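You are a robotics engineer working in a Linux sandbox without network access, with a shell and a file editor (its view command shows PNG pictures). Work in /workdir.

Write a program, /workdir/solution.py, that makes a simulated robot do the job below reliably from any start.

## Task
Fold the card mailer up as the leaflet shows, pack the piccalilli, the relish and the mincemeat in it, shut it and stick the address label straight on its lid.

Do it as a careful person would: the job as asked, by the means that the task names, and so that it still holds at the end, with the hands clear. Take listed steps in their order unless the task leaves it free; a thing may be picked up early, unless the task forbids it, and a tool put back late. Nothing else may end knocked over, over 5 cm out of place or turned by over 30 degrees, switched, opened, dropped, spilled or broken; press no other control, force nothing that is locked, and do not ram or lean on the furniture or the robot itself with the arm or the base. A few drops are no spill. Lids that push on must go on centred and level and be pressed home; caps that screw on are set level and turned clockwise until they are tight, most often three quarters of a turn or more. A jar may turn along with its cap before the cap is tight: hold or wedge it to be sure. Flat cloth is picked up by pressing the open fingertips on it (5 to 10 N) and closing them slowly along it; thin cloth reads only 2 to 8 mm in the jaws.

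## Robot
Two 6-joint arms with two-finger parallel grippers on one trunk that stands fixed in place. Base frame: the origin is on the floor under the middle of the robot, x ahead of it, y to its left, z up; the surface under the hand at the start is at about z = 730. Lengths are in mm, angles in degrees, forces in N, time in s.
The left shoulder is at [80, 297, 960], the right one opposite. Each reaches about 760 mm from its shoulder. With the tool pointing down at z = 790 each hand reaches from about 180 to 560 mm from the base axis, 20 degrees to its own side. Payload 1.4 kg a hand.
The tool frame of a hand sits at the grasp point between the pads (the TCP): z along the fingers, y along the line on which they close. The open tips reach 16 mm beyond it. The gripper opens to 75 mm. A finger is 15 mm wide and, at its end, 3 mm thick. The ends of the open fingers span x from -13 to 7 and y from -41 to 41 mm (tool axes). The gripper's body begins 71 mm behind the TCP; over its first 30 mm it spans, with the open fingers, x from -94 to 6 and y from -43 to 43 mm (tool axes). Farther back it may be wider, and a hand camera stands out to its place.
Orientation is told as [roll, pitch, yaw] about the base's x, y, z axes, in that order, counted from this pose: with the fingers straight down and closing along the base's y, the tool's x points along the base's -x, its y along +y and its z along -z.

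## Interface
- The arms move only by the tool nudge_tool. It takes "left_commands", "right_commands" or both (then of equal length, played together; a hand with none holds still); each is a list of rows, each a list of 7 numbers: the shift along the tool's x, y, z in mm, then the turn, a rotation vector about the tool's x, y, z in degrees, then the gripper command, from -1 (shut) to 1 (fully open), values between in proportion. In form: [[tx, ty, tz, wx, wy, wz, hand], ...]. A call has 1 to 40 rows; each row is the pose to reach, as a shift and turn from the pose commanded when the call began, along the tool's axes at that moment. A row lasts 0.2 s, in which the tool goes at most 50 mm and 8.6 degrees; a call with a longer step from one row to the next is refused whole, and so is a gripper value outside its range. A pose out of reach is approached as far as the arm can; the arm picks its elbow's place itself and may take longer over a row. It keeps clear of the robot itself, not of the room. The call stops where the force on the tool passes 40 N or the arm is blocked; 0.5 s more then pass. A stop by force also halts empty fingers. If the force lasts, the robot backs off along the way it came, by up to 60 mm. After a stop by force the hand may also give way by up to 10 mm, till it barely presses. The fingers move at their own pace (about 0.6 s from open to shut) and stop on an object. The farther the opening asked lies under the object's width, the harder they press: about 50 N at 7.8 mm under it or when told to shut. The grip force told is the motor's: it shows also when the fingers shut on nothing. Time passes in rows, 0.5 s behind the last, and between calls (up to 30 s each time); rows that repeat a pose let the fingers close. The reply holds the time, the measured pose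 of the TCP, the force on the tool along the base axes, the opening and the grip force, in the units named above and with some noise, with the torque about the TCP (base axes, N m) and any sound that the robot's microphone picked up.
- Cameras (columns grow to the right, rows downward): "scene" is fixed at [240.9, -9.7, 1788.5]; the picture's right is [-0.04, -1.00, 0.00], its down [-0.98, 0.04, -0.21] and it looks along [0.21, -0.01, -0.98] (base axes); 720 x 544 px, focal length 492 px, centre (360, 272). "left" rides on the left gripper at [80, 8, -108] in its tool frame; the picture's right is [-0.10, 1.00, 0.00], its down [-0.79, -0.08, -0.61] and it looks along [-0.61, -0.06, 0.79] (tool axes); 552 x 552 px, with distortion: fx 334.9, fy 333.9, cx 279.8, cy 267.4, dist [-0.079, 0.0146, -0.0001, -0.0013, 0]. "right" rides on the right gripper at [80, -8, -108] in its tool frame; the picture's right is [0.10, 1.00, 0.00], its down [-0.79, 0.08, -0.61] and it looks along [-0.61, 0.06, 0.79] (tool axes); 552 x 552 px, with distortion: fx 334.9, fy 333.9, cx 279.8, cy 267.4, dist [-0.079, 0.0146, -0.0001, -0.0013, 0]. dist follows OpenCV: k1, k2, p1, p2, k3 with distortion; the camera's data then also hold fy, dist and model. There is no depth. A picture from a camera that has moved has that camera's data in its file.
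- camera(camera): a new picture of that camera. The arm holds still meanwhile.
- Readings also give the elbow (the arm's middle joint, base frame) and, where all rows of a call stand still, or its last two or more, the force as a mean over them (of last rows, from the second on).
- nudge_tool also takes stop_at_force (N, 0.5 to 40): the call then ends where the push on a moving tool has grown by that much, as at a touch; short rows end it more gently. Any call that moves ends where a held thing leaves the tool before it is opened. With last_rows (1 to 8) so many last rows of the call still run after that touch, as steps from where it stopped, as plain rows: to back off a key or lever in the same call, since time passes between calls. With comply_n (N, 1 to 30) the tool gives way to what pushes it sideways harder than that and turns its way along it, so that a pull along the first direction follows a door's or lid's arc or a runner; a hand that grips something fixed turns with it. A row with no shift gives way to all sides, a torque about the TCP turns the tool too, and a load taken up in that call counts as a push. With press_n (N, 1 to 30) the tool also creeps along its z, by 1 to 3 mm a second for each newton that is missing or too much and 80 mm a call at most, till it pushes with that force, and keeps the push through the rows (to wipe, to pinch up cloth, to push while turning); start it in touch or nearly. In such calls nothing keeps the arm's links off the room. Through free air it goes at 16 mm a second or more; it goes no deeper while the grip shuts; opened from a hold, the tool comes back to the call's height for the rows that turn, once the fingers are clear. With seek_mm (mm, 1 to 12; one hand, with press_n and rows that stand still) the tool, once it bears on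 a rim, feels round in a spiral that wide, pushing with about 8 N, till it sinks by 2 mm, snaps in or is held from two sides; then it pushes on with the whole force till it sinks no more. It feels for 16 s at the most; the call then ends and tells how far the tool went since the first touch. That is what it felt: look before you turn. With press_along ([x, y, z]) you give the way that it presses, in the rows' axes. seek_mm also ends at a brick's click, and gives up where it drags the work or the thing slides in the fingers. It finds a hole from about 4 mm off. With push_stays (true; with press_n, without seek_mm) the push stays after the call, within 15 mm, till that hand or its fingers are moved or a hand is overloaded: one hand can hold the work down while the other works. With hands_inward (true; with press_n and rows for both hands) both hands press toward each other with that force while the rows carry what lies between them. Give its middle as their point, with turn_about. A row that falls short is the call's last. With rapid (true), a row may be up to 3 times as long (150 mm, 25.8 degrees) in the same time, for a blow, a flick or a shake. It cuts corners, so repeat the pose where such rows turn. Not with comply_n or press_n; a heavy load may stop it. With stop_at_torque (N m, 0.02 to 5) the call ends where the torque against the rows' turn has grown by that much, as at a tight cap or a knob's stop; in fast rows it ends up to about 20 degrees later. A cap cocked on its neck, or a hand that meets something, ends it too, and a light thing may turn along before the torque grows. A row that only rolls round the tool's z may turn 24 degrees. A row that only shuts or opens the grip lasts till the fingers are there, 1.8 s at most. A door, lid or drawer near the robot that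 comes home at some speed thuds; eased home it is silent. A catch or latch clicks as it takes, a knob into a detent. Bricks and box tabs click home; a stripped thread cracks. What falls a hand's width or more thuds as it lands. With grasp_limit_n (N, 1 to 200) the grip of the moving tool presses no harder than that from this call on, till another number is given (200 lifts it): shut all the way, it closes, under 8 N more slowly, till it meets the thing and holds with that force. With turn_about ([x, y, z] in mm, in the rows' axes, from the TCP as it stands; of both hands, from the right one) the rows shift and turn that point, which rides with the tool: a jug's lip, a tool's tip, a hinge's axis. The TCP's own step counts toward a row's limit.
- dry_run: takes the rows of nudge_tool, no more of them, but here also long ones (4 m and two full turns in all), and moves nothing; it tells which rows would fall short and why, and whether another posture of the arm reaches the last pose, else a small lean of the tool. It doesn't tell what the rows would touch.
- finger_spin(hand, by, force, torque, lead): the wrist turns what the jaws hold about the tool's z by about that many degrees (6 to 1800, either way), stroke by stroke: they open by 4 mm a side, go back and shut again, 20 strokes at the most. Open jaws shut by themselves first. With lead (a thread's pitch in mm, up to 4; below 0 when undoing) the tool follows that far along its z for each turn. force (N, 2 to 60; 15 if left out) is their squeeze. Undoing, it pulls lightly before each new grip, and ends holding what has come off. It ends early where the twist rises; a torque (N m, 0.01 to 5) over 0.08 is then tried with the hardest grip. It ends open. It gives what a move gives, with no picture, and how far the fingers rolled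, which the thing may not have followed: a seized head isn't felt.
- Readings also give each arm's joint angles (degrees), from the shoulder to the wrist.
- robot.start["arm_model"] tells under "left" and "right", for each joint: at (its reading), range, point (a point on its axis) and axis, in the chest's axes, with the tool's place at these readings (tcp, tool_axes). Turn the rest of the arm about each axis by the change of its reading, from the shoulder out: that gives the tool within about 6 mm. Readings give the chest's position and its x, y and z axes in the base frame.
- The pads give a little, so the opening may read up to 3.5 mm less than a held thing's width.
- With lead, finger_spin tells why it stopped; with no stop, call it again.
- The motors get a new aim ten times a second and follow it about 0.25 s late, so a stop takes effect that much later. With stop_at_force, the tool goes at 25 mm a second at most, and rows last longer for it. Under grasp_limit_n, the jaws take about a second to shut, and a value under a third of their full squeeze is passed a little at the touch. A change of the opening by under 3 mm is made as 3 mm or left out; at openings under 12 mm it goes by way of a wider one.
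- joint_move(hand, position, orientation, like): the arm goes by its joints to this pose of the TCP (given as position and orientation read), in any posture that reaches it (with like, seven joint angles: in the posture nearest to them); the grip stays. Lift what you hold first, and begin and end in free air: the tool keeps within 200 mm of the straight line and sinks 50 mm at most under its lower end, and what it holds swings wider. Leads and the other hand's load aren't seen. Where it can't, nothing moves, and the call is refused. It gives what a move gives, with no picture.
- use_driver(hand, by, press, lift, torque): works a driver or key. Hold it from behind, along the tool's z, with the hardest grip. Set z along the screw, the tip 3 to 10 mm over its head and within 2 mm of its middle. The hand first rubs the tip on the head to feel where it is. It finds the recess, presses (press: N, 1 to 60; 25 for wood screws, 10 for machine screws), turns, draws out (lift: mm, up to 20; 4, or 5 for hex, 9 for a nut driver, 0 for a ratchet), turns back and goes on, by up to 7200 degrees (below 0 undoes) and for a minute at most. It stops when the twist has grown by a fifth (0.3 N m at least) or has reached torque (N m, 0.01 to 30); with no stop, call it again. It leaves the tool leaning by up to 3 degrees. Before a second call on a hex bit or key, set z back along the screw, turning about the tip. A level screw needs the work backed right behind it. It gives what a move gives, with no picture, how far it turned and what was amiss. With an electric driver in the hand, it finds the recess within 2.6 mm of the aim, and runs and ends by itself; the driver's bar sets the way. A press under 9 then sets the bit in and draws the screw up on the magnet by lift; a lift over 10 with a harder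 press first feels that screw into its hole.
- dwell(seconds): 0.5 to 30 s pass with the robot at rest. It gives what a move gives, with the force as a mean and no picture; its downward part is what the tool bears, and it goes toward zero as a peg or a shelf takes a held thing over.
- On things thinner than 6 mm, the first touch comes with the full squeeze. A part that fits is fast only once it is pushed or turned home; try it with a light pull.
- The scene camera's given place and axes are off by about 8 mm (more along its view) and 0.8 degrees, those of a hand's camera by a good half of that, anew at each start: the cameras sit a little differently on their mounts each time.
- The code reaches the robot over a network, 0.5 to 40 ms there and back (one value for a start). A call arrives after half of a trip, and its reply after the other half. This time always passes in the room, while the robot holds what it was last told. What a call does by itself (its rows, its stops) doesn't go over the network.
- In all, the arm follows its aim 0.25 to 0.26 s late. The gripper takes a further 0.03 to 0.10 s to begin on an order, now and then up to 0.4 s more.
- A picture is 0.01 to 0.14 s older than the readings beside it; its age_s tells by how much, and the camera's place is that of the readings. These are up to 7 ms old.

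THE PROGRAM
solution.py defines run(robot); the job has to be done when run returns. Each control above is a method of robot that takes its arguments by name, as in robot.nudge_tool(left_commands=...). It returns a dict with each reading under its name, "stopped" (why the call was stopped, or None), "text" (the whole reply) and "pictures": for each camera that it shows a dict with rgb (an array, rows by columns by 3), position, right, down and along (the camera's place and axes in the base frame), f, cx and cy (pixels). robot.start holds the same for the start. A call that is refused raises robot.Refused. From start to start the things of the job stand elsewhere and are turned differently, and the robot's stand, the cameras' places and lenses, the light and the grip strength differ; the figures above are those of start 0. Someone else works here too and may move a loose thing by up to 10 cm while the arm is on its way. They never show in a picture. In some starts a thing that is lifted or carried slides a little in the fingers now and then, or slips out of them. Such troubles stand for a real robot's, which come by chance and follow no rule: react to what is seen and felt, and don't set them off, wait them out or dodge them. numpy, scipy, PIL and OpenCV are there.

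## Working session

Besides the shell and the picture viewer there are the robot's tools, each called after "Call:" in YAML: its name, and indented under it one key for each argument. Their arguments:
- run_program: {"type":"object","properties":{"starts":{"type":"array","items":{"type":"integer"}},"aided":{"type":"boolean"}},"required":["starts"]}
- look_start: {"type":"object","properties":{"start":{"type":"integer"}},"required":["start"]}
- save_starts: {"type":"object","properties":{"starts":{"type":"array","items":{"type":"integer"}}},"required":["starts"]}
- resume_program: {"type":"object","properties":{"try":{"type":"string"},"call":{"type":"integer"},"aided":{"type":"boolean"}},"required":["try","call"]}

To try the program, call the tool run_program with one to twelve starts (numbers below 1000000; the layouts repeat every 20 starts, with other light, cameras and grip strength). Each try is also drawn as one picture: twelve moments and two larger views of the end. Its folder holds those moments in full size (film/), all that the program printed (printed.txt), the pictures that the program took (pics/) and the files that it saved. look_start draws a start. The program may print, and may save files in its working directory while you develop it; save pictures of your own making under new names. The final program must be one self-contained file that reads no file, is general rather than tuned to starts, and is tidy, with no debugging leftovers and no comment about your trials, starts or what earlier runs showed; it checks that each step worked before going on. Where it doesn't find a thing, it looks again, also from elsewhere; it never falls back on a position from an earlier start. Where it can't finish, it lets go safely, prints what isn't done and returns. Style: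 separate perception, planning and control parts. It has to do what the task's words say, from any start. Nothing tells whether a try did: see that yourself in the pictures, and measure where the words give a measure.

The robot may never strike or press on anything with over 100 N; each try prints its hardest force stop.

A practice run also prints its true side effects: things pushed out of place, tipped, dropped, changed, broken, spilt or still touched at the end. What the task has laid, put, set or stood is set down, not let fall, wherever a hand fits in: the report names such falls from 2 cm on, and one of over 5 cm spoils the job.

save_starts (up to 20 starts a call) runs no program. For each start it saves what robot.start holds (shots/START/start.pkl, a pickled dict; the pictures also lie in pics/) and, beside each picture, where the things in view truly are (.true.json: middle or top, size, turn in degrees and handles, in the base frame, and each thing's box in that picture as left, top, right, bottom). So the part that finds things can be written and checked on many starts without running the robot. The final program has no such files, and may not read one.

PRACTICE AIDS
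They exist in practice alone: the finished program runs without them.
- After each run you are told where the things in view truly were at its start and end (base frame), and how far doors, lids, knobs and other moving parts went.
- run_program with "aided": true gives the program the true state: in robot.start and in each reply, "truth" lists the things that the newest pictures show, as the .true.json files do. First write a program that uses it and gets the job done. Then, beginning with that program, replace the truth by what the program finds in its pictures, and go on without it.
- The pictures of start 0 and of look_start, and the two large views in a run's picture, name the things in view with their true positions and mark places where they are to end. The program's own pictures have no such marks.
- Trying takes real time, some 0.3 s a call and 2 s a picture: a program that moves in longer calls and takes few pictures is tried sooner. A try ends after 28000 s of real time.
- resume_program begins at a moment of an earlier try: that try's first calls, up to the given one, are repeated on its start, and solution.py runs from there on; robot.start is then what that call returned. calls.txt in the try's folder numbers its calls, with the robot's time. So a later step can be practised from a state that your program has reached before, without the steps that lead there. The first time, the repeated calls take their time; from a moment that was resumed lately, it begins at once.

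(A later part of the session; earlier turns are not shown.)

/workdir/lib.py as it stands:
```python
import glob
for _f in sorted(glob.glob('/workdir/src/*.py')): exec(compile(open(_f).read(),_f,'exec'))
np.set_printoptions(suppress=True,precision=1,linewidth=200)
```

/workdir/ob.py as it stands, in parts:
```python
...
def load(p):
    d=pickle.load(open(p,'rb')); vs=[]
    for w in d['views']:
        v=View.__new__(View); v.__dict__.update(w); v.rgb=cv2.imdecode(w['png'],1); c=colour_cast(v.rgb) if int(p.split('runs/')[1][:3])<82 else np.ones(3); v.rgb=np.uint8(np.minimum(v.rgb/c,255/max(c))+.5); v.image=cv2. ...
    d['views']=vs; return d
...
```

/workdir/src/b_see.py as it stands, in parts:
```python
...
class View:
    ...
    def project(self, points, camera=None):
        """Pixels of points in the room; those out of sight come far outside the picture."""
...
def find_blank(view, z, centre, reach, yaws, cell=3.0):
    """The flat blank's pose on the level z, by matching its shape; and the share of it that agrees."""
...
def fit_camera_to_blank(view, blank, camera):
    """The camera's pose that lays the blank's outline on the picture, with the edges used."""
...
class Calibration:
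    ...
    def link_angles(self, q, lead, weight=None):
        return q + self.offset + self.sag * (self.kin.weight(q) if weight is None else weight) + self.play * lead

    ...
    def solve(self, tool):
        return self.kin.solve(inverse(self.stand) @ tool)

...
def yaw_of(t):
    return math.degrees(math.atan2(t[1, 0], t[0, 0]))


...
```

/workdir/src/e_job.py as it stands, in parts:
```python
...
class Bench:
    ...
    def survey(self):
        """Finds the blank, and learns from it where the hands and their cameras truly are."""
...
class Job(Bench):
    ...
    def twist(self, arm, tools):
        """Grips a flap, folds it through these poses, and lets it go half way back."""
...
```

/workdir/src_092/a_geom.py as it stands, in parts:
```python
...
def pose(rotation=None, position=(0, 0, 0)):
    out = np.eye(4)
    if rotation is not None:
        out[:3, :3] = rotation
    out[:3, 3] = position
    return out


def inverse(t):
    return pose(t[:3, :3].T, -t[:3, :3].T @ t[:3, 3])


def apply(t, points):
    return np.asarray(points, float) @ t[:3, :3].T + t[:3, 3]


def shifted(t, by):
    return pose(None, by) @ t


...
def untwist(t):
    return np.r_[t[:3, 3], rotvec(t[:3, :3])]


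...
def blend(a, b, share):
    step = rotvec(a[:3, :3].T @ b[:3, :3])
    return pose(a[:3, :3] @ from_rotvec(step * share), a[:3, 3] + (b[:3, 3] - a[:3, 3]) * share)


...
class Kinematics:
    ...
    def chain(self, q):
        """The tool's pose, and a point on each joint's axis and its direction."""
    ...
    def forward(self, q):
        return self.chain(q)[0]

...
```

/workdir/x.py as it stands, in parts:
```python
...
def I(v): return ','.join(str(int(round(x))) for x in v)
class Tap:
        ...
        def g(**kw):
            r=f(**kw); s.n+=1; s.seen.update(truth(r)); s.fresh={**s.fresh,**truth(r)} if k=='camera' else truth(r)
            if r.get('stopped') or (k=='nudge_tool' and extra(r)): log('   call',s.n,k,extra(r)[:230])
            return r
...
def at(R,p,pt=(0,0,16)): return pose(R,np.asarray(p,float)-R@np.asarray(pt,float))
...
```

Call:
run_program:
  starts: [79,315]
  aided: true

```text
start 79: the program ran to its end; ended at 43 s after 42 calls; force stops 0; side effects: none; picture: runs/100_start79/film.png
truly, at the start (base frame, mm): card mailer middle [349.0, -146.0, 740.0], turned -91.0 degrees; piccalilli middle [315.0, 107.0, 758.0], turned -44.0 degrees; card mailer inside top [353.0, -146.0, 742.0], turned -91.0 degrees; relish middle [324.0, 216.0, 758.0], turned 76.0 degrees; mincemeat middle [626.0, 152.0, 756.0], turned 11.0 degrees; address label middle [461.0, -482.0, 814.0], turned -91.0 degrees; card mailer right outer wall middle [347.0, -264.0, 740.0], turned to 0.0 degrees (shut 90.0, open 0.0); card mailer right front ear middle [271.0, -255.0, 740.0], turned to -0.0 degrees (shut 90.0, open 0.0); card mailer front wall middle [271.0, -145.0, 740.0], turned to 0.0 degrees (shut 90.0, open 0.0);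 card mailer right wall top middle [347.0, -293.0, 740.0], turned to -0.0 degrees (shut 90.0, open 0.0); card mailer right back ear middle [424.0, -257.0, 740.0], turned to 0.0 degrees (shut 90.0, open 0.0); card mailer back wall middle [427.0, -147.0, 740.0], turned to -0.0 degrees (shut 90.0, open 0.0); parcel project board middle [416.0, -147.0, 734.0], turned -91.0 degrees; card mailer right inner wall middle [347.0, -322.0, 740.0], turned to -0.0 degrees (shut 90.0, open 0.0); card mailer left inner wall middle [351.0, 30.0, 740.0], turned to -0.0 degrees (shut 90.0, open 0.0); card mailer right lid wing middle [503.0, -247.0, 740.0], turned to 0.0 degrees (shut 90.0, open 0.0)
truly, at the end (base frame, mm): card mailer middle [349.0, -146.0, 740.0], turned -91.0 degrees; piccalilli middle [315.0, 107.0, 758.0], turned -44.0 degrees; card mailer inside top [353.0, -146.0, 742.0], turned -91.0 degrees; relish middle [324.0, 216.0, 758.0], turned 76.0 degrees; mincemeat middle [626.0, 152.0, 756.0], turned 11.0 degrees; address label middle [461.0, -482.0, 814.0], turned -91.0 degrees; card mailer left wall top middle [350.0, 1.0, 740.0], turned to -0.0 degrees (shut 90.0, open 0.0); card mailer left outer wall middle [350.0, -29.0, 740.0], turned to 0.0 degrees (shut 90.0, open 0.0); card mailer left inner wall middle [351.0, 30.0, 740.0], turned to -0.0 degrees (shut 90.0, open 0.0); card mailer left front ear middle [273.0, -35.0, 740.0], turned to -0.0 degrees (shut 90.0, open 0.0); card mailer left back ear middle [427.0, -37.0, 740.0], turned to 0.0 degrees (shut 90.0, open 0.0); card mailer front wall middle [271.0, -145.0, 740.0], turned to 0.0 degrees (shut 90.0, open 0.0); parcel project board middle [416.0, -147.0, 734.0], turned -91.0 degrees; card mailer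 back wall middle [427.0, -147.0, 740.0], turned to -0.0 degrees (shut 90.0, open 0.0); card mailer left lid wing middle [505.0, -49.0, 740.0], turned to 0.0 degrees (shut 90.0, open 0.0); card mailer lid middle [503.0, -148.0, 740.0], turned to -0.0 degrees (shut 90.0, open 0.0)
truly, parts that move: card mailer right outer wall turns from 90 (shut) to 0 (open) degrees: 0 at the start, 0 to 0 on the way, 0 at the end; card mailer right front ear turns from 90 (shut) to 0 (open) degrees: -0 at the start, -0 to -0 on the way, -0 at the end; card mailer front wall turns from 90 (shut) to 0 (open) degrees: 0 at the start, 0 to 0 on the way, 0 at the end; card mailer right wall top turns from 90 (shut) to 0 (open) degrees: -0 at the start, -0 to -0 on the way, -0 at the end; card mailer right back ear turns from 90 (shut) to 0 (open) degrees: 0 at the start, 0 to 0 on the way, 0 at the end; card mailer back wall turns from 90 (shut) to 0 (open) degrees: -0 at the start, -0 to -0 on the way, -0 at the end; card mailer right inner wall turns from 90 (shut) to 0 (open) degrees: -0 at the start, -0 to -0 on the way, -0 at the end; card mailer left inner wall turns from 90 (shut) to 0 (open) degrees: -0 at the start, -0 to -0 on the way, -0 at the end

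start 315: the program ran to its end; ended at 41 s after 42 calls; force stops 0; side effects: none; picture: runs/100_start315/film.png
truly, at the start (base frame, mm): card mailer middle [401.0, 22.0, 740.0], turned -91.0 degrees; piccalilli middle [306.0, 264.0, 758.0], turned 97.0 degrees; card mailer inside top [405.0, 22.0, 742.0], turned -91.0 degrees; relish middle [340.0, 346.0, 758.0], turned 78.0 degrees; mincemeat middle [582.0, 310.0, 758.0], turned -76.0 degrees; address label middle [513.0, -314.0, 814.0], turned -91.0 degrees; label feeder middle [565.0, -315.0, 776.0], turned -91.0 degrees; card mailer right inner wall middle [399.0, -154.0, 740.0], turned to -0.0 degrees (shut 90.0, open 0.0); card mailer right wall top middle [399.0, -125.0, 740.0], turned to -0.0 degrees (shut 90.0, open 0.0); card mailer right front ear middle [323.0, -86.0, 740.0], turned to -0.0 degrees (shut 90.0, open 0.0); card mailer right outer wall middle [400.0, -95.0, 740.0], turned to 0.0 degrees (shut 90.0, open 0.0); card mailer right back ear middle [476.0, -88.0, 740.0], turned to 0.0 degrees (shut 90.0, open 0.0); card mailer left inner wall middle [404.0, 199.0, 740.0], turned to -0.0 degrees (shut 90.0, open 0.0)
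truly, at the end (base frame, mm): card mailer middle [401.0, 22.0, 740.0], turned -91.0 degrees; piccalilli middle [306.0, 264.0, 758.0], turned 97.0 degrees; card mailer inside top [405.0, 22.0, 742.0], turned -91.0 degrees; relish middle [340.0, 346.0, 758.0], turned 78.0 degrees; mincemeat middle [582.0, 310.0, 758.0], turned -76.0 degrees; address label middle [513.0, -314.0, 814.0], turned -91.0 degrees; card mailer front wall middle [323.0, 23.0, 740.0], turned to 0.0 degrees (shut 90.0, open 0.0); card mailer right front ear middle [323.0, -86.0, 740.0], turned to -0.0 degrees (shut 90.0, open 0.0); card mailer left front ear middle [326.0, 133.0, 740.0], turned to -0.0 degrees (shut 90.0, open 0.0); card mailer right outer wall middle [400.0, -95.0, 740.0], turned to 0.0 degrees (shut 90.0, open 0.0); card mailer left outer wall middle [403.0, 140.0, 740.0], turned to 0.0 degrees (shut 90.0, open 0.0); parcel project board middle [468.0, 22.0, 734.0], turned -91.0 degrees; card mailer right wall top middle [399.0, -125.0, 740.0], turned to -0.0 degrees (shut 90.0, open 0.0); card mailer back wall middle [479.0, 21.0, 740.0], turned to -0.0 degrees (shut 90.0, open 0.0); card mailer left wall top middle [403.0, 170.0, 740.0], turned to -0.0 degrees (shut 90.0, open 0.0); card mailer right inner wall middle [399.0, -154.0, 740.0], turned to -0.0 degrees (shut 90.0, open 0.0)
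truly, parts that move: card mailer right inner wall turns from 90 (shut) to 0 (open) degrees: -0 at the start, -0 to -0 on the way, -0 at the end; card mailer right wall top turns from 90 (shut) to 0 (open) degrees: -0 at the start, -0 to -0 on the way, -0 at the end; card mailer right front ear turns from 90 (shut) to 0 (open) degrees: -0 at the start, -0 to -0 on the way, -0 at the end; card mailer right outer wall turns from 90 (shut) to 0 (open) degrees: 0 at the start, 0 to 0 on the way, 0 at the end; card mailer right back ear turns from 90 (shut) to 0 (open) degrees: 0 at the start, 0 to 0 on the way, 0 at the end; card mailer left inner wall turns from 90 (shut) to 0 (open) degrees: -0 at the start, -0 to -0 on the way, -0 at the end; card mailer left wall top turns from 90 (shut) to 0 (open) degrees: -0 at the start, -0 to -0 on the way, -0 at the end; card mailer left front ear turns from 90 (shut) to 0 (open) degrees: -0 at the start, -0 to -0 on the way, -0 at the end
```

```bash
cd /workdir && cat > t.py <<'E'
from x import *
np.set_printoptions(linewidth=220,suppress=True,precision=1)
out=pickle.load(open('v/cals.pkl','rb'))
for s in ('79','315'):
  a,blank,true,got=pickle.load(open(f'runs/100_start{s}/survey.pkl','rb'))
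  cs,b0,b=out[s]; c=cs[a.hand=='right']
  for view,q,lead,lag,J,el,F in got:
    seen, score = find_blank(view, blank[2, 3], blank[:2, 3], 70, np.arange(-10, 10.1, 2.5) + yaw_of(blank))
    fit=fit_camera_to_blank(view, np.eye(4), inverse(seen) @ view.pose)
    if fit is None or np.std(fit[4])>.45: print('-'); continue
    tool=b@fit[0]@inverse(c.mount); read=c.kin.forward(q); mod=b@inverse(b0)@c.tool(c.link_angles(q,lead))
    print(I(q),np.array(J)[c.kin.JOINTS]-q,len(fit[1]),'d',I(tool[:3,3]-read[:3,3]),'res',I(tool[:3,3]-mod[:3,3]),untwist(tool@inverse(mod))[3:],'lag',lag)
E
OMP_NUM_THREADS=1 python t.py
```

```text
46,28,110,24,80,-7 [-0.  -0.  -0.1  0.1  0.   0. ] 137 d 6,20,-7 res 1,1,1 [ 0.  -0.1  0.2] lag [ 0.2  1.1  0.9 -0.9 -0.5 -0.6]
46,37,90,36,80,-7 [-0.1 -0.  -0.1  0.1  0.  -0. ] 166 d 5,20,-8 res 1,1,1 [ 0.  -0.2  0.2] lag [ 0.5  1.6 -1.2  1.1 -0.4 -0.2]
46,44,75,46,79,-8 [ 0.1 -0.  -0.1  0.2  0.  -0. ] 169 d 5,19,-8 res 1,0,1 [ 0.1 -0.3  0.1] lag [ 0.4  1.4 -0.8  0.8 -0.3 -0.1]
46,50,62,54,79,-8 [ 0.  -0.1  0.1 -0.  -0.   0.1] 175 d 5,19,-8 res 1,0,1 [-0.1 -0.4  0.2] lag [ 0.4  1.6 -1.   1.  -0.3  0.1]
46,55,52,60,79,-8 [ 0.1 -0.1  0.   0.   0.   0.1] 161 d 5,18,-8 res 1,0,1 [ 0.  -0.4  0.2] lag [ 0.4  1.7 -1.2  1.2 -0.2  0.2]
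46,58,44,65,79,-8 [ 0.  -0.2  0.3 -0.2  0.   0. ] 166 d 3,19,-8 res 0,0,1 [-0.1 -0.4  0.1] lag [ 0.4  1.6 -0.9  0.8 -0.2  0.3]
46,62,37,70,80,-8 [-0.   0.  -0.2  0.2 -0.1 -0.1] 165 d -3,17,-9 res -5,-1,0 [-0.1  0.1 -0.1] lag [ 0.2  1.4 -0.7  0.7 -0.5  0.3]
46,64,32,73,80,-8 [ 0.   0.1 -0.2  0.2  0.  -0.1] 171 d -6,16,-11 res -10,-3,-2 [-0.   0.2 -0.3] lag [ 0.3  2.5 -2.6  1.9 -0.5  0.6]
46,68,25,77,80,-8 [-0.  -0.1  0.3 -0.1  0.  -0.1] 168 d -11,14,-12 res -14,-4,-3 [-0.1  0.5 -0.4] lag [ 0.3  1.9 -1.4  0.9 -0.7  0.7]
46,69,23,79,80,-8 [ 0.1  0.6 -1.1  0.7 -0.  -0.1] 166 d -13,14,-12 res -15,-4,-3 [-0.   0.6 -0.4] lag [ 0.2  3.6 -4.8  3.1 -0.8  0.6]
30,71,18,81,45,60 [-0.   0.4 -0.9  0.5 -0.   0. ] 179 d -16,1,-17 res -19,-5,-4 [-0.1  0.3 -0.3] lag [-0.3  1.3  0.3  0.5 -1.2  0.8]
30,70,23,78,45,60 [-0.   0.2 -0.4  0.3  0.  -0. ] 161 d -15,1,-18 res -19,-6,-4 [ 0.1  0.5 -0.4] lag [-0.3 -2.2  1.5 -1.3 -0.9  0.6]
30,67,30,74,45,60 [-0.1 -0.1  0.2 -0.1  0.1 -0. ] 174 d -12,2,-17 res -15,-5,-3 [ 0.   0.3 -0.3] lag [-0.3 -2.   1.1 -1.  -0.8  0.5]
30,63,37,69,45,60 [-0.   0.  -0.1  0.  -0.   0. ] 158 d -8,3,-15 res -12,-4,-2 [-0.   0.1 -0.2] lag [-0.4 -1.8  0.8 -0.7 -0.7  0.2]
30,60,44,65,45,61 [ 0.  -0.   0.1  0.   0.1 -0.1] 167 d -5,4,-14 res -8,-2,-1 [-0.  -0.2 -0.1] lag [-0.3 -1.7  0.6 -0.5 -0.6 -0.1]
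30,56,52,60,45,61 [ 0.   0.1 -0.1  0.2 -0.  -0.1] 173 d -1,5,-13 res -5,-1,1 [-0.  -0.3  0.1] lag [-0.3 -1.9  1.  -0.8 -0.6 -0.4]
30,52,61,54,45,61 [-0.  -0.   0.1 -0.1 -0.1  0.1] 151 d 3,6,-12 res -1,0,2 [-0.1 -0.5  0.2] lag [-0.4 -2.   1.3 -1.2 -0.6 -0.5]
30,45,75,46,45,61 [-0.   0.1 -0.1  0.2  0.  -0.1] 178 d 4,6,-11 res 0,0,2 [ 0.  -0.4  0.1] lag [-0.4 -1.5  0.5 -0.4 -0.6 -0.8]
30,38,90,37,45,61 [-0.   0.1 -0.1  0.1 -0.  -0. ] 208 d 4,7,-11 res 0,0,1 [ 0.  -0.4  0.1] lag [-0.3 -1.7  1.  -0.8 -0.7 -0.7]
30,29,110,24,45,61 [ 0.  -0.  -0.1  0.1  0.1  0. ] 201 d 5,7,-10 res 0,0,1 [ 0.  -0.4  0.2] lag [-0.4 -1.2  0.6 -0.8 -0.7 -0.6]
47,27,111,24,80,-7 [-0.   0.1 -0.   0.1 -0.   0. ] 91 d -10,14,6 res 0,2,0 [ 0.  -0.2  0. ] lag [-0.2  2.  -0.  -0.9 -0.9 -0.7]
47,37,90,36,80,-7 [-0.   0.1 -0.1  0.   0.   0. ] 108 d -11,14,5 res -2,1,1 [ 0.2 -0.4  0.1] lag [-0.3  1.6 -1.5  1.3 -0.7 -0.6]
47,44,75,46,80,-7 [0. 0. 0. 0. 0. 0.] 128 d -12,13,4 res -3,0,1 [ 0.2 -0.5  0.1] lag [-0.1  1.5 -1.3  1.  -0.6 -0.4]
47,50,62,54,80,-7 [ 0.   0.  -0.   0.1  0.   0.1] 122 d -8,14,2 res 0,0,1 [ 0.2 -0.3  0.1] lag [-0.3  1.4 -1.1  1.1 -0.6 -0.4]
47,54,53,59,80,-7 [-0.   0.  -0.1  0.1 -0.  -0. ] 121 d -4,14,1 res 3,0,0 [ 0.1 -0.3  0.1] lag [-0.3  1.9 -2.   1.7 -0.6 -0.5]
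47,58,45,65,80,-7 [-0.   0.1 -0.1  0.1 -0.  -0. ] 117 d -1,15,-1 res 6,0,-1 [ 0.2 -0.1  0.1] lag [-0.2  1.9 -1.9  1.5 -0.5 -0.4]
47,62,37,69,80,-7 [ 0.  -0.   0.   0.  -0.1 -0. ] 121 d 3,15,-2 res 9,0,-2 [ 0.1 -0.   0.2] lag [-0.2  1.5 -1.1  0.9 -0.7 -0.5]
47,66,29,74,80,-7 [-0.  -0.1  0.  -0.1 -0.   0. ] 125 d 6,16,-4 res 12,0,-3 [ 0.2 -0.  -0. ] lag [-0.2  1.1 -0.3  0.4 -0.7 -0.3]
47,68,23,78,80,-7 [ 0.   0.5 -1.1  0.6 -0.  -0. ] 114 d 9,17,-4 res 15,0,-3 [ 0.1  0.1 -0. ] lag [-0.4  1.1 -0.   0.2 -0.7 -0.4]
47,72,17,82,80,-7 [-0.1 -0.7  1.2 -0.6  0.   0. ] 128 d 9,18,-4 res 15,1,-2 [ 0.1  0.  -0. ] lag [-0.2  0.6  1.  -0.2 -0.6 -0.3]
30,71,18,82,45,60 [ 0.  -0.3  0.6 -0.3 -0.1  0. ] 161 d 11,8,-4 res 15,0,-4 [ 0.1  0.  -0.2] lag [-0.1  0.8  0.3 -0.1 -1.4  1.1]
30,70,21,79,45,60 [-0.   0.5 -1.   0.6  0.  -0.1] 159 d 11,8,-5 res 15,1,-4 [ 0.   0.1 -0.1] lag [-0.1 -2.7  3.9 -2.6 -1.   0.9]
30,68,28,75,45,60 [-0.  -0.2  0.3 -0.2  0.1  0. ] 160 d 8,7,-4 res 13,0,-4 [ 0.  -0.  -0.2] lag [-0.  -2.9  3.1 -1.8 -0.8  0.8]
29,64,35,70,45,60 [ 0.   0.1 -0.3  0.2  0.  -0. ] 159 d 6,6,-3 res 12,-1,-3 [ 0.  -0.  -0.2] lag [-0.  -2.7  2.4 -1.4 -0.8  0.4]
29,60,43,65,45,60 [-0.   0.  -0.1  0.1 -0.1 -0.1] 152 d 3,5,-2 res 9,-1,-2 [ 0.1 -0.1 -0.3] lag [ 0.  -2.   1.4 -1.  -0.8  0.5]
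29,56,51,61,45,60 [-0.  -0.1  0.2 -0.1  0.   0.1] 155 d 1,5,-1 res 7,-2,-1 [ 0.1 -0.2 -0.4] lag [ 0.2 -2.   1.5 -1.2 -0.7  0.8]
29,51,62,54,45,60 [-0. -0. -0. -0.  0. -0.] 162 d -3,4,1 res 5,-2,0 [ 0.1 -0.2 -0.4] lag [ 0.3 -1.8  1.  -0.9 -0.6  0.8]
29,45,74,46,44,60 [ 0.  -0.1  0.1 -0.2 -0.   0. ] 145 d -7,4,3 res 1,-1,1 [ 0.1 -0.4 -0.4] lag [ 0.5 -1.7  1.3 -1.3 -0.4  0.8]
29,38,90,37,44,60 [-0.1 -0.  -0.1  0.1 -0.  -0.1] 151 d -10,3,6 res -1,-1,1 [ 0.1 -0.4 -0.2] lag [ 0.2 -1.3  1.1 -1.1 -0.4  0.4]
29,29,110,24,44,60 [-0.1 -0.   0.   0.   0.  -0. ] 162 d -10,4,7 res 0,0,0 [ 0.  -0.3 -0.3] lag [ 0.2 -1.1  0.8 -1.  -0.3  0.6]
```

```bash
cd /workdir && cat > t2.py <<'E'
from x import *
out=pickle.load(open('v/cals.pkl','rb'))
for s in ('79','315'):
  a,blank,true,got=pickle.load(open(f'runs/100_start{s}/survey.pkl','rb'))
  c=out[s][0][a.hand=='right']
  for view,q,lead,lag,J,el,F in got: c.add(view,q,lead,blank)
pickle.dump(out,open('v/cals2.pkl','wb'))
E
cat > t.py <<'E'
from x import *
np.set_printoptions(linewidth=220,suppress=True,precision=1)
out=pickle.load(open('v/cals2.pkl','rb'))
def jac(c,q):
    t,p,a=c.kin.chain(q); return np.vstack([np.radians(np.cross(a,t[:3,3]-p).T),a.T])
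def model(c,x,q,lead,weight,kind):
    c.set(x[:30]); e=x[30:]
    L=c.link_angles(q,lead,weight)
    d=np.linalg.solve(jac(c,q),np.r_[15*e[:3],0,0,0])
    if 'x' in kind: d=c.kin.solve(shifted(c.kin.forward(L),15*e[:3]))-L
    size=np.linalg.norm(d) if 'n' in kind else np.abs(d).max()
    return c.tool(L+d*min(1,7*np.exp(e[3])/max(size,1e-9)))
for s,k in (('79',0),('315',1),('314',0),('313',0),('37',1),('308',0)):
  cs,b0,b=out[s]; c=cs[k]; x0=c.x.copy(); x0[24:27]=0
  for kind in ('n','m','nx'):
    def f(x):
        parts=[s@untwist(seen@inverse(b)@model(c,x,q,l,w,kind)@c.mount) for q,l,w,seen,s in c.sightings]
        view,pixels=c.ends
        parts.append((view.project(np.array(c.FINGER_ENDS), c.mount) - pixels).ravel() / 0.25)
        return np.concatenate(parts+[(x[:30]-c.PRIOR)/c.SPREAD,x[30:]/1.5])
    c0=(c.kin.forward(c.kin.at)-c.kin.forward(c.kin.at+x0[6:12]))[:3,3]
    r=least_squares(f,np.r_[x0,c0/15,0],max_nfev=15)
    n=len(c.sightings); c0=(c.kin.forward(c.kin.at)-c.kin.forward(c.kin.at+r.x[6:12]))[:3,3]
    print(s,kind,n,round(2*r.cost),np.abs(r.fun[:6*n]).max().round(0),'c',15*r.x[30:33],c0,'cap',round(7*np.exp(r.x[33]),1),r.x[:3],r.x[6:12],r.x[24:])
  print(c.kin.at)
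E
OMP_NUM_THREADS=1 python t2.py; OMP_NUM_THREADS=1 python t.py
```

```text
79 n 34 1436 10.0 c [25.7  5.6  4.9] [ 15.8 -13.5  -3.3] cap 16.5 [-3.2  3.3  5.9] [ 0.7 -0.9  0.9  4.2  1.3  2.3] [-0.  -4.1 -6.4  0.2 -1.2  0.3  1.7  0.4  0.3  0.9]
79 m 34 1417 10.0 c [25.3  5.8  4.7] [ 15.7 -13.6  -3.8] cap 12.5 [-3.2  3.3  5.9] [ 0.7 -0.9  0.8  4.3  1.4  2.2] [ 0.1 -4.2 -6.5  0.2 -1.2  0.3  1.7  0.4  0.3  0.6]
79 nx 34 3633 21.0 c [18.8  8.7  1.2] [ 15.9 -14.3  -8.4] cap 8.9 [-3.4  3.   5.7] [ 0.6 -1.3  0.2  4.9  1.3  2.1] [ 3.2 -5.8 -5.7  0.  -1.2  0.1  1.3  0.6  0.1  0.2]
[43.5 15.6 82.2 81.7 89.5 42.9]
315 n 32 487 5.0 c [-22.5  -4.9   6.7] [-22.7   7.1  -2.8] cap 9.7 [ 8.5 -5.7 -5.1] [-0.1 -1.1 -0.2 -5.5 -0.3  2.5] [ 0.1  2.2 -3.9  0.1 -0.6 -0.2 -1.5 -0.3  0.4  0.3]
315 m 32 486 5.0 c [-22.1  -4.6   6.7] [-22.7   7.   -2.3] cap 7.5 [ 8.5 -5.7 -5. ] [-0.1 -1.1 -0.1 -5.6 -0.3  2.5] [-0.3  2.  -3.5  0.1 -0.6 -0.2 -1.5 -0.3  0.4  0.1]
315 nx 32 577 6.0 c [-25.6  -5.8   8.9] [-21.8   7.5  -5.6] cap 10.4 [ 8.6 -5.8 -5. ] [-0.3 -1.6 -0.4 -5.2 -0.3  2.3] [  1.1   2.6 -10.1  -0.   -0.4  -0.2  -1.7  -0.4   0.6   0.4]
[-22.1   6.9 103.6  70.   90.6 -21.4]
314 n 13 2307 15.0 c [ 2.3 33.4  2.6] [-5.6 15.4  1.1] cap 32.0 [-4.4  0.6 15.1] [ 2.2 -2.2  2.2 -5.3  0.4  1.9] [ -1.6 -26.9   3.7  -0.4   0.1   2.3   0.2   2.2   0.2   1.5]
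314 m 13 2500 17.0 c [ 7.2 15.2  6.3] [-5.2 12.8 -5.1] cap 4.4 [-4.4  1.  15.2] [ 1.6 -2.3  0.9 -3.6  0.   1.9] [-10.1  -9.1  -5.7  -0.4  -0.6   1.5   0.5   1.    0.4  -0.5]
314 nx 13 2549 18.0 c [ 7.1 19.1  8.1] [-6.8 14.5 -6.6] cap 7.2 [-4.5  1.  15.1] [ 1.7 -1.7 -0.1 -3.1  0.   1.9] [-11.2  -9.8  -9.6  -0.3  -0.6   1.7   0.5   1.3   0.5   0. ]
[27.3  8.8 94.6 76.2 90.7 26.7]
313 n 14 115 3.0 c [17.6  1.1  1.5] [19.2 -8.3 -3.7] cap 9.5 [ -2.   -4.6 -10.4] [-0.4 -0.   0.2  4.7 -1.4 -1.5] [ 5.   0.3 -2.5  0.  -1.  -0.4  1.2  0.1  0.1  0.3]
313 m 14 123 3.0 c [15.5  1.7  1.8] [19.4 -8.8 -4.8] cap 6.1 [ -2.1  -4.6 -10.4] [-0.5 -0.1  0.1  4.9 -1.5 -1.6] [ 6.5 -0.3 -4.   0.  -0.9 -0.5  1.   0.1  0.1 -0.1]
313 nx 14 205 7.0 c [10.8  2.6  1.2] [20.3 -9.8 -7.1] cap 4.2 [ -2.1  -4.6 -10.1] [-0.6 -0.5 -0.   5.2 -1.5 -1.6] [ 9.9 -1.6 -5.  -0.1 -0.9 -0.6  0.7  0.2  0.1 -0.5]
[27.1  9.6 83.9 85.9 90.7 26.8]
37 n 14 203 8.0 c [13.2  4.8  4.3] [11.7 -3.3 -2.1] cap 30.5 [-0.4 -0.2 -3. ] [ 0.3 -0.3  0.5  2.5  1.2 -1.3] [ 4.1 -1.  -1.7  0.2 -1.   0.   0.9  0.3  0.3  1.5]
37 m 14 204 8.0 c [13.6  4.   5.7] [11.2 -4.3 -2.2] cap 25.3 [-0.4 -0.2 -3. ] [ 0.5 -0.3  0.5  2.5  1.2 -1.3] [ 4.8 -1.1 -3.2  0.2 -1.  -0.2  0.9  0.3  0.4  1.3]
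37 nx 14 222 8.0 c [ 7.8 11.8  3.1] [13.9  0.7 -2.4] cap 24.1 [-0.4 -0.3 -2.8] [-0.5 -0.3  0.4  2.6  1.2 -1.3] [ 4.8 -4.5 -0.8  0.2 -0.9  0.8  0.5  0.8  0.2  1.2]
[-27.4  24.   80.8  74.3  90.7 -26.8]
308 n 14 117 3.0 c [15.7  2.7  3.6] [11.9 -3.6 -1.2] cap 16.5 [-0.4 -3.2 -5.1] [ 0.3 -0.2  0.5  2.4 -0.3  0.4] [ 1.8 -1.9 -1.5 -0.  -1.2 -0.   1.   0.2  0.2  0.9]
308 m 14 117 3.0 c [15.7  2.8  3.6] [11.9 -3.6 -1.2] cap 13.4 [-0.4 -3.2 -5.1] [ 0.3 -0.2  0.5  2.4 -0.3  0.4] [ 1.8 -1.9 -1.5 -0.  -1.2 -0.   1.   0.2  0.2  0.6]
308 nx 14 126 3.0 c [15.4  3.6  3.6] [12.2 -3.2 -1.7] cap 15.0 [-0.4 -3.2 -5. ] [ 0.3 -0.3  0.4  2.5 -0.4  0.5] [ 2.  -2.6 -1.7 -0.1 -1.2 -0.   1.   0.2  0.2  0.8]
[28.1 10.8 92.6 76.4 89.2 27.9]
```

```bash
cd /workdir && cat > t.py <<'E'
from x import *
np.set_printoptions(linewidth=220,suppress=True,precision=1)
out=pickle.load(open('v/cals2.pkl','rb'))
def jac(c,q):
    t,p,a=c.kin.chain(q); return np.vstack([np.radians(np.cross(a,t[:3,3]-p).T),a.T])
S=vec(15,15,15,1,1,1)
def model(c,x,q,lead,weight,kind):
    c.set(x[:30]); e=x[30:]
    L=c.link_angles(q,lead,weight); w=S*e[:6]
    t=c.kin.forward(L)
    def app(f): return pose(twist(f*w)[:3,:3]@t[:3,:3],t[:3,3]+f*w[:3])
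    cap=7*np.exp(e[6])
    if kind[0]=='f':
        d=np.linalg.solve(jac(c,L if 'L' in kind else q),w); size=np.abs(d).max()
        f=min(1,cap/size)**(np.exp(e[7]) if 'p' in kind else 1)
        return c.stand@app(f)
    if kind[0]=='d':
        J=jac(c,L); W=vec(1,1,1,5,5,5); J=J*W[:,None]
        for _ in range(int(kind[1])):
            T=c.kin.forward(L); g=app(1); err=np.r_[g[:3,3]-T[:3,3],untwist(g@inverse(T))[3:]]; J=jac(c,L)*W[:,None]
            L=L+J.T@np.linalg.solve(J@J.T+np.exp(2*e[6])*np.eye(6),W*err)
        return c.tool(L)
for s,k in (('79',0),('315',1),('314',0),('74',0),('37',1)):
  cs,b0,b=out[s]; c=cs[k]; x0=c.x.copy(); x0[24:27]=0
  for kind in ('f','fp','d3'):
    def f(x):
        parts=[s@untwist(seen@inverse(b)@model(c,x,q,l,w,kind)@c.mount) for q,l,w,seen,s in c.sightings]
        view,pixels=c.ends
        parts.append((view.project(np.array(c.FINGER_ENDS), c.mount) - pixels).ravel() / 0.25)
        return np.concatenate(parts+[(x[:30]-c.PRIOR)/c.SPREAD,x[30:]/1.5])
    c0=(c.kin.forward(c.kin.at)-c.kin.forward(c.kin.at+x0[6:12]))[:3,3]
    r=least_squares(f,np.r_[x0,c0/15,0,0,0,0,0],max_nfev=15)
    n=len(c.sightings); c0=(c.kin.forward(c.kin.at)-c.kin.forward(c.kin.at+r.x[6:12]))[:3,3]
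    print(s,kind,n,round(2*r.cost),np.abs(r.fun[:6*n]).max().round(0),'c',S*r.x[30:36],c0,'cap',round(7*np.exp(r.x[36]),1),np.exp(r.x[37]).round(1),r.x[:3],r.x[6:12],r.x[24:30])
E
OMP_NUM_THREADS=1 python t.py
```

```text
79 f 34 519 6.0 c [25.3  5.   6.4 -0.3 -1.1  0.5] [ 12.8 -12.3   0.3] cap 9.4 1.0 [-3.3  3.   6.1] [0.3 0.5 0.1 4.5 1.  2.1] [-3.9 -3.6 -5.1  0.3 -0.5 -0.5]
79 fp 34 485 6.0 c [21.9  4.6  5.6 -0.2 -1.   0.5] [ 12.7 -12.5  -0.9] cap 8.7 1.4 [-3.3  2.9  6.2] [0.3 0.3 0.  4.5 1.  2.1] [-0.9 -3.2 -5.1  0.2 -0.6 -0.5]
79 d3 34 9184 27.0 c [ 28.2  22.6 -12.1  -0.9   2.2   2.5] [ 22.7  -6.9 -12.4] cap 7.8 1.0 [-3.   2.6  5.8] [ 3.  -1.1 -1.2  5.9  2.1  2.9] [ 5.8 -7.6  6.1  0.5 -3.  -0.4]
315 f 32 335 5.0 c [-22.6  -3.9   6.7   0.1  -0.6   0.1] [-23.2   5.4  -1.7] cap 8.4 1.0 [ 8.6 -5.8 -4.9] [ 0.2 -0.9 -0.1 -5.5 -0.4  2.4] [ 0.1 -1.4 -5.7 -0.2 -0.1 -0.5]
315 fp 32 320 5.0 c [-21.5  -3.8   6.5   0.1  -0.5   0.1] [-23.4   4.9  -1.8] cap 8.3 1.2 [ 8.6 -5.7 -4.8] [ 0.3 -1.  -0.1 -5.5 -0.4  2.4] [-0.4 -2.1 -5.6 -0.1 -0.1 -0.6]
315 d3 32 4292 18.0 c [-14.    6.8  29.2  -0.2  -2.5   0.6] [-23.6   9.4  13.7] cap 15.0 1.0 [ 7.9 -5.4 -5.8] [ -0.7  -1.2   3.6 -10.2  -0.6   2.5] [ -9.3  -4.6 -12.6  -0.4   2.   -0.5]
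314 f 13 627 7.0 c [ 5.3  8.7  6.2 -0.2 -0.4  2.1] [-10.7  13.6  11.2] cap 2.0 1.0 [-4.4  0.6 15. ] [ 1.   0.5  1.6 -5.3 -0.2  1.8] [-11.   -3.3   5.5  -0.1  -0.3  -0.3]
314 fp 13 1766 18.0 c [ 6.6  7.7  3.3 -0.6 -0.4  1.5] [-7.7 16.  11.1] cap 4.4 2.0 [-4.3  0.7 15.6] [ 1.9 -0.   2.2 -5.6  0.1  2.1] [-8.6  1.1  8.8  0.2 -0.   0.7]
314 d3 13 3300 18.0 c [11.1  3.8 21.7 -3.6 -0.4  2.8] [-3.7 16.5  7.9] cap 11.5 1.0 [-4.1  0.7 14.9] [ 2.9 -0.6  2.1 -4.9  0.9  1.4] [ -9.8  11.1 -11.5   2.4   0.5   0.5]
74 f 14 921 8.0 c [ 2.8  7.8  7.8  0.1 -0.4  2. ] [-8.9 12.9  6.4] cap 2.4 1.0 [-3.6 -0.   4.1] [ 0.8 -0.4  1.5 -5.  -0.3  1.8] [-11.8  -2.8  -2.6   0.2   0.   -0.7]
74 fp 14 554 8.0 c [ 2.5  7.   4.4  0.1 -0.1  1.5] [-6.  14.6 -1. ] cap 3.6 7.6 [-3.7  0.1  3.8] [ 1.3 -1.5  1.2 -4.3 -0.2  1.8] [-7.4 -0.5 -2.8  0.  -0.4  0.3]
74 d3 14 2695 16.0 c [ -6.2 -10.6   7.2  -2.4  -0.5   1.8] [-7.4  8.5  1.6] cap 5.8 1.0 [-3.3 -0.   4.6] [ 0.7 -1.8  2.1 -4.7  0.6  1.7] [-4.8 13.4 -3.7  2.   0.7 -0.8]
37 f 14 132 3.0 c [11.1 13.3  6.1  0.4 -1.3  0.3] [14.6 -0.2 -2.2] cap 12.3 1.0 [-0.3 -0.3 -2.7] [-0.5 -0.1  0.2  3.   1.  -1.3] [ 0.5 -6.5 -3.9 -0.2  0.1  0.6]
37 fp 14 116 2.0 c [ 5.9  7.   3.7  0.2 -0.7  0.3] [14.1  0.5 -0.8] cap 7.1 5.7 [-0.3 -0.3 -2.6] [-0.5  0.1  0.3  2.7  1.1 -1.3] [ 6.   0.4 -0.3  0.1 -0.5  0.6]
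37 d3 14 484 10.0 c [15.5 11.9 -6.6  1.1 -2.2  0.3] [ 16.7  -3.3 -12.5] cap 4.8 1.0 [-0.6 -0.2 -3.4] [-0.2 -1.5 -0.3  4.2  1.  -1. ] [-4.4 -7.9  0.6 -1.1  1.3  0.3]
```

```bash
cd /workdir && cat > t.py <<'E'
from x import *
np.set_printoptions(linewidth=220,suppress=True,precision=1)
out=pickle.load(open('v/cals2.pkl','rb'))
def jac(c,q):
    t,p,a=c.kin.chain(q); return t,np.vstack([np.radians(np.cross(a,t[:3,3]-p).T),a.T])
def gap(t,g): return np.r_[g[:3,3]-t[:3,3],untwist(g@inverse(t))[3:]]
def model(c,x,q,lead,weight,kind):
    cap=8.6*np.exp(x[30]/2)
    size=(lambda d:np.linalg.norm(d)) if 'n' in kind else (lambda d:np.abs(d).max())
    t,J=jac(c,q); g=c.stand@t
    if kind[0]=='f':
        f=min(1,cap/size(np.linalg.solve(J,gap(t,g)))); m=c.kin.solve(blend(t,g,f))
    if kind[0]=='s':
        m=q
        for _ in range(int(kind[1])):
            t,J=jac(c,m); d=np.linalg.solve(J,gap(t,g)); m=m+d*min(1,cap/int(kind[1])/size(d))
    if kind[0]=='i':
        d=c.kin.solve(g)-q; m=q+d*min(1,cap/size(d))
    return c.kin.forward(c.link_angles(m,lead,weight))
for s,k in (('79',0),('315',1),('314',0),('37',1)):
  cs,b0,b=out[s]; c=cs[k]; x0=c.x.copy()
  x0[24:27]=(c.kin.forward(c.kin.at)-c.kin.forward(c.kin.at+x0[6:12]))[:3,3]*(1,0,0)
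  SP=c.SPREAD.copy(); SP[24:]=[20]*3+[2]*3
  for kind in ('f','s1','s3','i'):
    def f(x):
        c.set(x[:30])
        parts=[s@untwist(seen@inverse(b)@model(c,x,q,l,w,kind)@c.mount) for q,l,w,seen,s in c.sightings]
        view,pixels=c.ends
        parts.append((view.project(np.array(c.FINGER_ENDS), c.mount) - pixels).ravel() / 0.25)
        return np.concatenate(parts+[(x[:30]-c.PRIOR)/SP,x[30:]])
    r=least_squares(f,np.r_[x0,0],max_nfev=15)
    n=len(c.sightings)
    print(s,kind,n,round(2*r.cost),np.abs(r.fun[:6*n]).max().round(0),'cap',round(8.6*np.exp(r.x[30]/2),1),r.x[:3],r.x[6:12],r.x[24:30])
E
OMP_NUM_THREADS=1 python t.py
```

```text
79 f 34 8502 27.0 cap 73.1 [-2.9  2.1  6. ] [ 4.  -2.   0.3  4.9  1.6  3. ] [39.8 18.6 -4.1  0.  -1.5  2.8]
79 s1 34 285 4.0 cap 7.9 [-3.   2.7  6.3] [1.1 1.  0.1 3.8 1.2 2.4] [26.6  5.2  5.3 -0.1 -1.7  0.7]
79 s3 34 9453 27.0 cap 126.1 [-2.8  2.2  6.6] [ 5.9 -2.7 -0.5  5.7  1.7  3.2] [ 46.5  32.5 -11.5   0.3  -1.4   4.6]
79 i 34 1892 23.0 cap 4.8 [-3.1  2.6  6.8] [ 1.   1.3 -1.   4.5  1.3  2.2] [22.7  8.3  3.4 -0.  -1.7  0.8]
315 f 32 390 6.0 cap 9.2 [ 8.6 -5.9 -4.7] [-0.1 -0.7  0.2 -6.  -0.2  2.4] [-21.6  -3.1   4.7   0.1  -1.    0.1]
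315 s1 32 324 6.0 cap 8.9 [ 8.6 -5.8 -4.7] [-0.1 -0.2 -0.  -6.  -0.3  2.5] [-22.6  -3.3   5.6  -0.   -0.9   0.1]
315 s3 32 356 5.0 cap 8.5 [ 8.7 -5.9 -4.6] [-0.1 -0.4  0.2 -6.1 -0.2  2.5] [-22.2  -3.5   5.4   0.1  -0.9   0.2]
315 i 32 400 6.0 cap 8.5 [ 8.7 -6.  -4.4] [-0.3 -0.1  0.2 -6.3 -0.2  2.4] [-23.1  -2.2   7.6   0.3  -1.    0.4]
314 f 13 131 3.0 cap 12.3 [-4.5  0.4 14.6] [ 3.  -0.2  0.5 -4.2 -0.2  2. ] [ 2.5 15.7  6.1 -0.1 -0.9  3.4]
314 s1 13 108 3.0 cap 10.1 [-4.5  0.5 14.5] [ 2.7 -0.2  0.4 -4.3 -0.2  2.1] [ 1.4 15.2  5.6  0.1 -0.8  3. ]
314 s3 13 130 4.0 cap 9.6 [-4.5  0.4 14.6] [ 3.  -0.1  0.4 -4.3 -0.2  2. ] [ 2.2 16.3  6.  -0.1 -0.9  3.3]
314 i 13 154 4.0 cap 9.5 [-4.5  0.4 14.6] [ 3.7  0.2  0.2 -4.2 -0.2  2. ] [ 5.9 19.9  7.6 -0.3 -1.   4.1]
37 f 14 134 4.0 cap 8.6 [-0.3 -0.4 -2.4] [-0.7  0.2  0.4  2.5  1.2 -1.3] [11.6  9.   5.1  0.4 -1.2  1. ]
37 s1 14 86 3.0 cap 9.1 [-0.4 -0.2 -2.6] [-0.7  0.1  0.7  2.2  1.2 -1.3] [12.2  9.5  5.6  0.4 -1.1  1. ]
37 s3 14 105 3.0 cap 9.5 [-0.4 -0.3 -2.5] [-0.6  0.1  0.7  2.3  1.2 -1.3] [12.   8.9  5.1  0.4 -1.1  0.9]
37 i 14 130 3.0 cap 9.7 [-0.5 -0.4 -2.4] [-0.8  0.3  0.6  2.4  1.2 -1.3] [11.6  9.7  6.1  0.5 -1.2  1.1]
```

```bash
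cd /workdir && grep -n "cal\.\(solve\|tool\|stand\|motor\|link\)\|kin\.slack\|kin\.forearm\|kin\.chain" src/d_plan.py src/e_job.py src/b_see[23].py | cut -c1-190; cat > t.py <<'E'
from x import *
np.set_printoptions(linewidth=220,suppress=True,precision=1)
out=pickle.load(open('v/cals2.pkl','rb'))
def shift(c,q,cap):
    t,p,a=c.kin.chain(q); at=t[...,:3,3]
    J=np.concatenate([np.radians(np.cross(a,at[...,None,:]-p)),a],-1).swapaxes(-1,-2)
    w=np.concatenate([apply(c.stand,at)-at,0*at+c.x[27:30]],-1)
    d=np.linalg.solve(J,w[...,None])[...,0]
    return d*np.minimum(1,cap/np.abs(d).max(-1,keepdims=True))
res=[]
for s,(cs,b0,b) in out.items():
 for k,c in enumerate(cs):
    x0=c.x.copy(); x0[24:27]=(c.kin.forward(c.kin.at)-c.kin.forward(c.kin.at+x0[6:12]))[:3,3]*(1,1,0)
    SP=c.SPREAD.copy(); SP[24:]=[20]*3+[2]*3; SP[6:12]=3; SP[:3]=5
    q,l,w,seen,sc=map(np.array,zip(*c.sightings))
    def f(x):
        c.set(x[:30]); m=q+shift(c,q,8.6*np.exp(x[30]/4)); T=c.kin.forward(c.link_angles(m,l,w))
        parts=[s@untwist(t) for s,t in zip(sc,seen@inverse(b)@T@c.mount)]
        if c.ends:
            view,pixels=c.ends
            parts.append((view.project(np.array(c.FINGER_ENDS), c.mount) - pixels).ravel() / 0.25)
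        return np.concatenate(parts+[(x[:30]-c.PRIOR)/SP,x[30:]])
    r=least_squares(f,np.r_[x0,0],max_nfev=25); n=len(q)
    res.append((int(s),k,r.x,(r.fun[:6*n]**2).sum()/n,np.abs(r.fun[:6*n]).max(),(np.abs(shift(c,q,99)).max(1)>8.6).sum(),c.kin))
pickle.dump(res,open('v/res.pkl','wb'))
print(np.sort([r[3] for r in res])[::-1][:12],np.sort([r[4] for r in res])[::-1][:12])
print([(r[0],round(8.6*np.exp(r[2][30]/4),1)) for r in res if r[5]>1])
E
OMP_NUM_THREADS=1 python t.py | sed 's/np.float64//g'; cat > t2.py <<'E'
from x import *
np.set_printoptions(linewidth=220,suppress=True,precision=2)
res=pickle.load(open('v/res.pkl','rb'))
X_=np.array([r[2] for r in res]); print('mean',X_.mean(0)); print('std',X_.std(0))
for k in (0,1):
    x=np.array([r[2] for r in res if r[1]==k]); A=np.c_[x[:,6:12],np.ones(len(x))]
    B=np.linalg.lstsq(A,x[:,24:30],rcond=None)[0]; print(B.T,(x[:,24:30]-A@B).std(0))
E
python t2.py
```

```text
src/d_plan.py:92:    balls, points, found = arm.kin.forearm(tools), spread(tools, width), []
src/d_plan.py:93:    for theirs, hand in zip(other.arm.kin.forearm(other.tools), spread(other.tools, other.width)):
src/d_plan.py:125:    depths, points, balls = hand_points(width)[:, 2], spread(tools, width), arm.kin.forearm(tools)
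src/d_plan.py:142:    slack = arm.kin.slack(arm.cal.solve(tools))
src/d_plan.py:288:    angles = arm.cal.solve(np.array(web))
src/d_plan.py:289:    angles = np.vstack([angles[:2], angles[2:][arm.kin.slack(angles[2:]) > 3]])
src/d_plan.py:292:        return arm.cal.tool(np.linspace(a, b, int(np.abs((b - a) * pace).max() / step) + 2)[1:])
src/d_plan.py:300:        nodes = angles[clear(arm.cal.tool(angles), wanted)]
src/d_plan.py:417:        if (sight[2] < -0.65 and arm.kin.slack(arm.cal.solve(tool)) > 5 and platform_gap(tool) > 25
src/d_plan.py:420:    angles = np.array([arm.cal.solve(t) for t in poses]) / (15, 20, 25, 30, 25, 50)
[20.9 15.1  9.2  9.   8.7  8.5  7.7  7.5  7.4  6.9  6.8  6.8] [7.6 5.6 4.8 4.6 4.5 4.2 4.2 4.  3.9 3.9 3.9 3.6]
[(34, (9.5)), (37, (9.4)), (74, (8.5)), (77, (8.8)), (78, (7.5)), (79, (7.9)), (308, (10.3)), (311, (8.8)), (313, (9.3)), (314, (10.1)), (315, (8.9))]
mean [-0.38 -0.59  1.1  -0.05 -0.01  0.03 -0.93  0.12  0.2  -0.51 -0.33 -0.33  0.07  0.05  0.06  0.48  0.8   0.52 -0.22 -0.08 -0.06 -0.07 -0.08 -0.08 -1.55  2.66  3.5   0.01 -1.02  0.46  0.03]
std [ 2.81  3.04  5.31  0.27  0.27  0.27  2.6   0.48  0.28  2.21  1.47  2.38  0.    0.01  0.01  0.11  0.17  0.    0.03  0.03  0.03  0.03  0.03  0.03 12.92 13.03  2.37  0.17  0.39  2.68  0.34]
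[[ 5.1   2.62  5.12  4.12 -1.25 -0.04  3.47]
 [ 5.13  0.21 -0.78  0.04 -2.58  0.51 -0.14]
 [-0.01  5.09  4.04 -0.63  0.44  0.15  2.13]
 [ 0.   -0.13 -0.2  -0.01 -0.06 -0.04  0.08]
 [ 0.01 -0.67 -0.43 -0.02 -0.05  0.02 -0.93]
 [ 1.03  0.01 -0.19 -0.04 -0.26  0.01 -0.03]] [0.73 0.61 0.71 0.12 0.17 0.11]
[[ 5.23  1.87  7.52  4.13 -1.53 -0.16  3.02]
 [-5.09 -0.    0.16  0.16  2.82 -0.66  0.54]
 [ 0.07  3.92  2.51 -0.52  0.15  0.03  2.46]
 [ 0.01  0.05 -0.13  0.02  0.04  0.01  0.05]
 [-0.   -0.61 -0.53 -0.02  0.07  0.   -0.75]
 [-1.02  0.06 -0.16 -0.02  0.21  0.03 -0.01]] [0.8  0.31 0.75 0.13 0.19 0.15]
```

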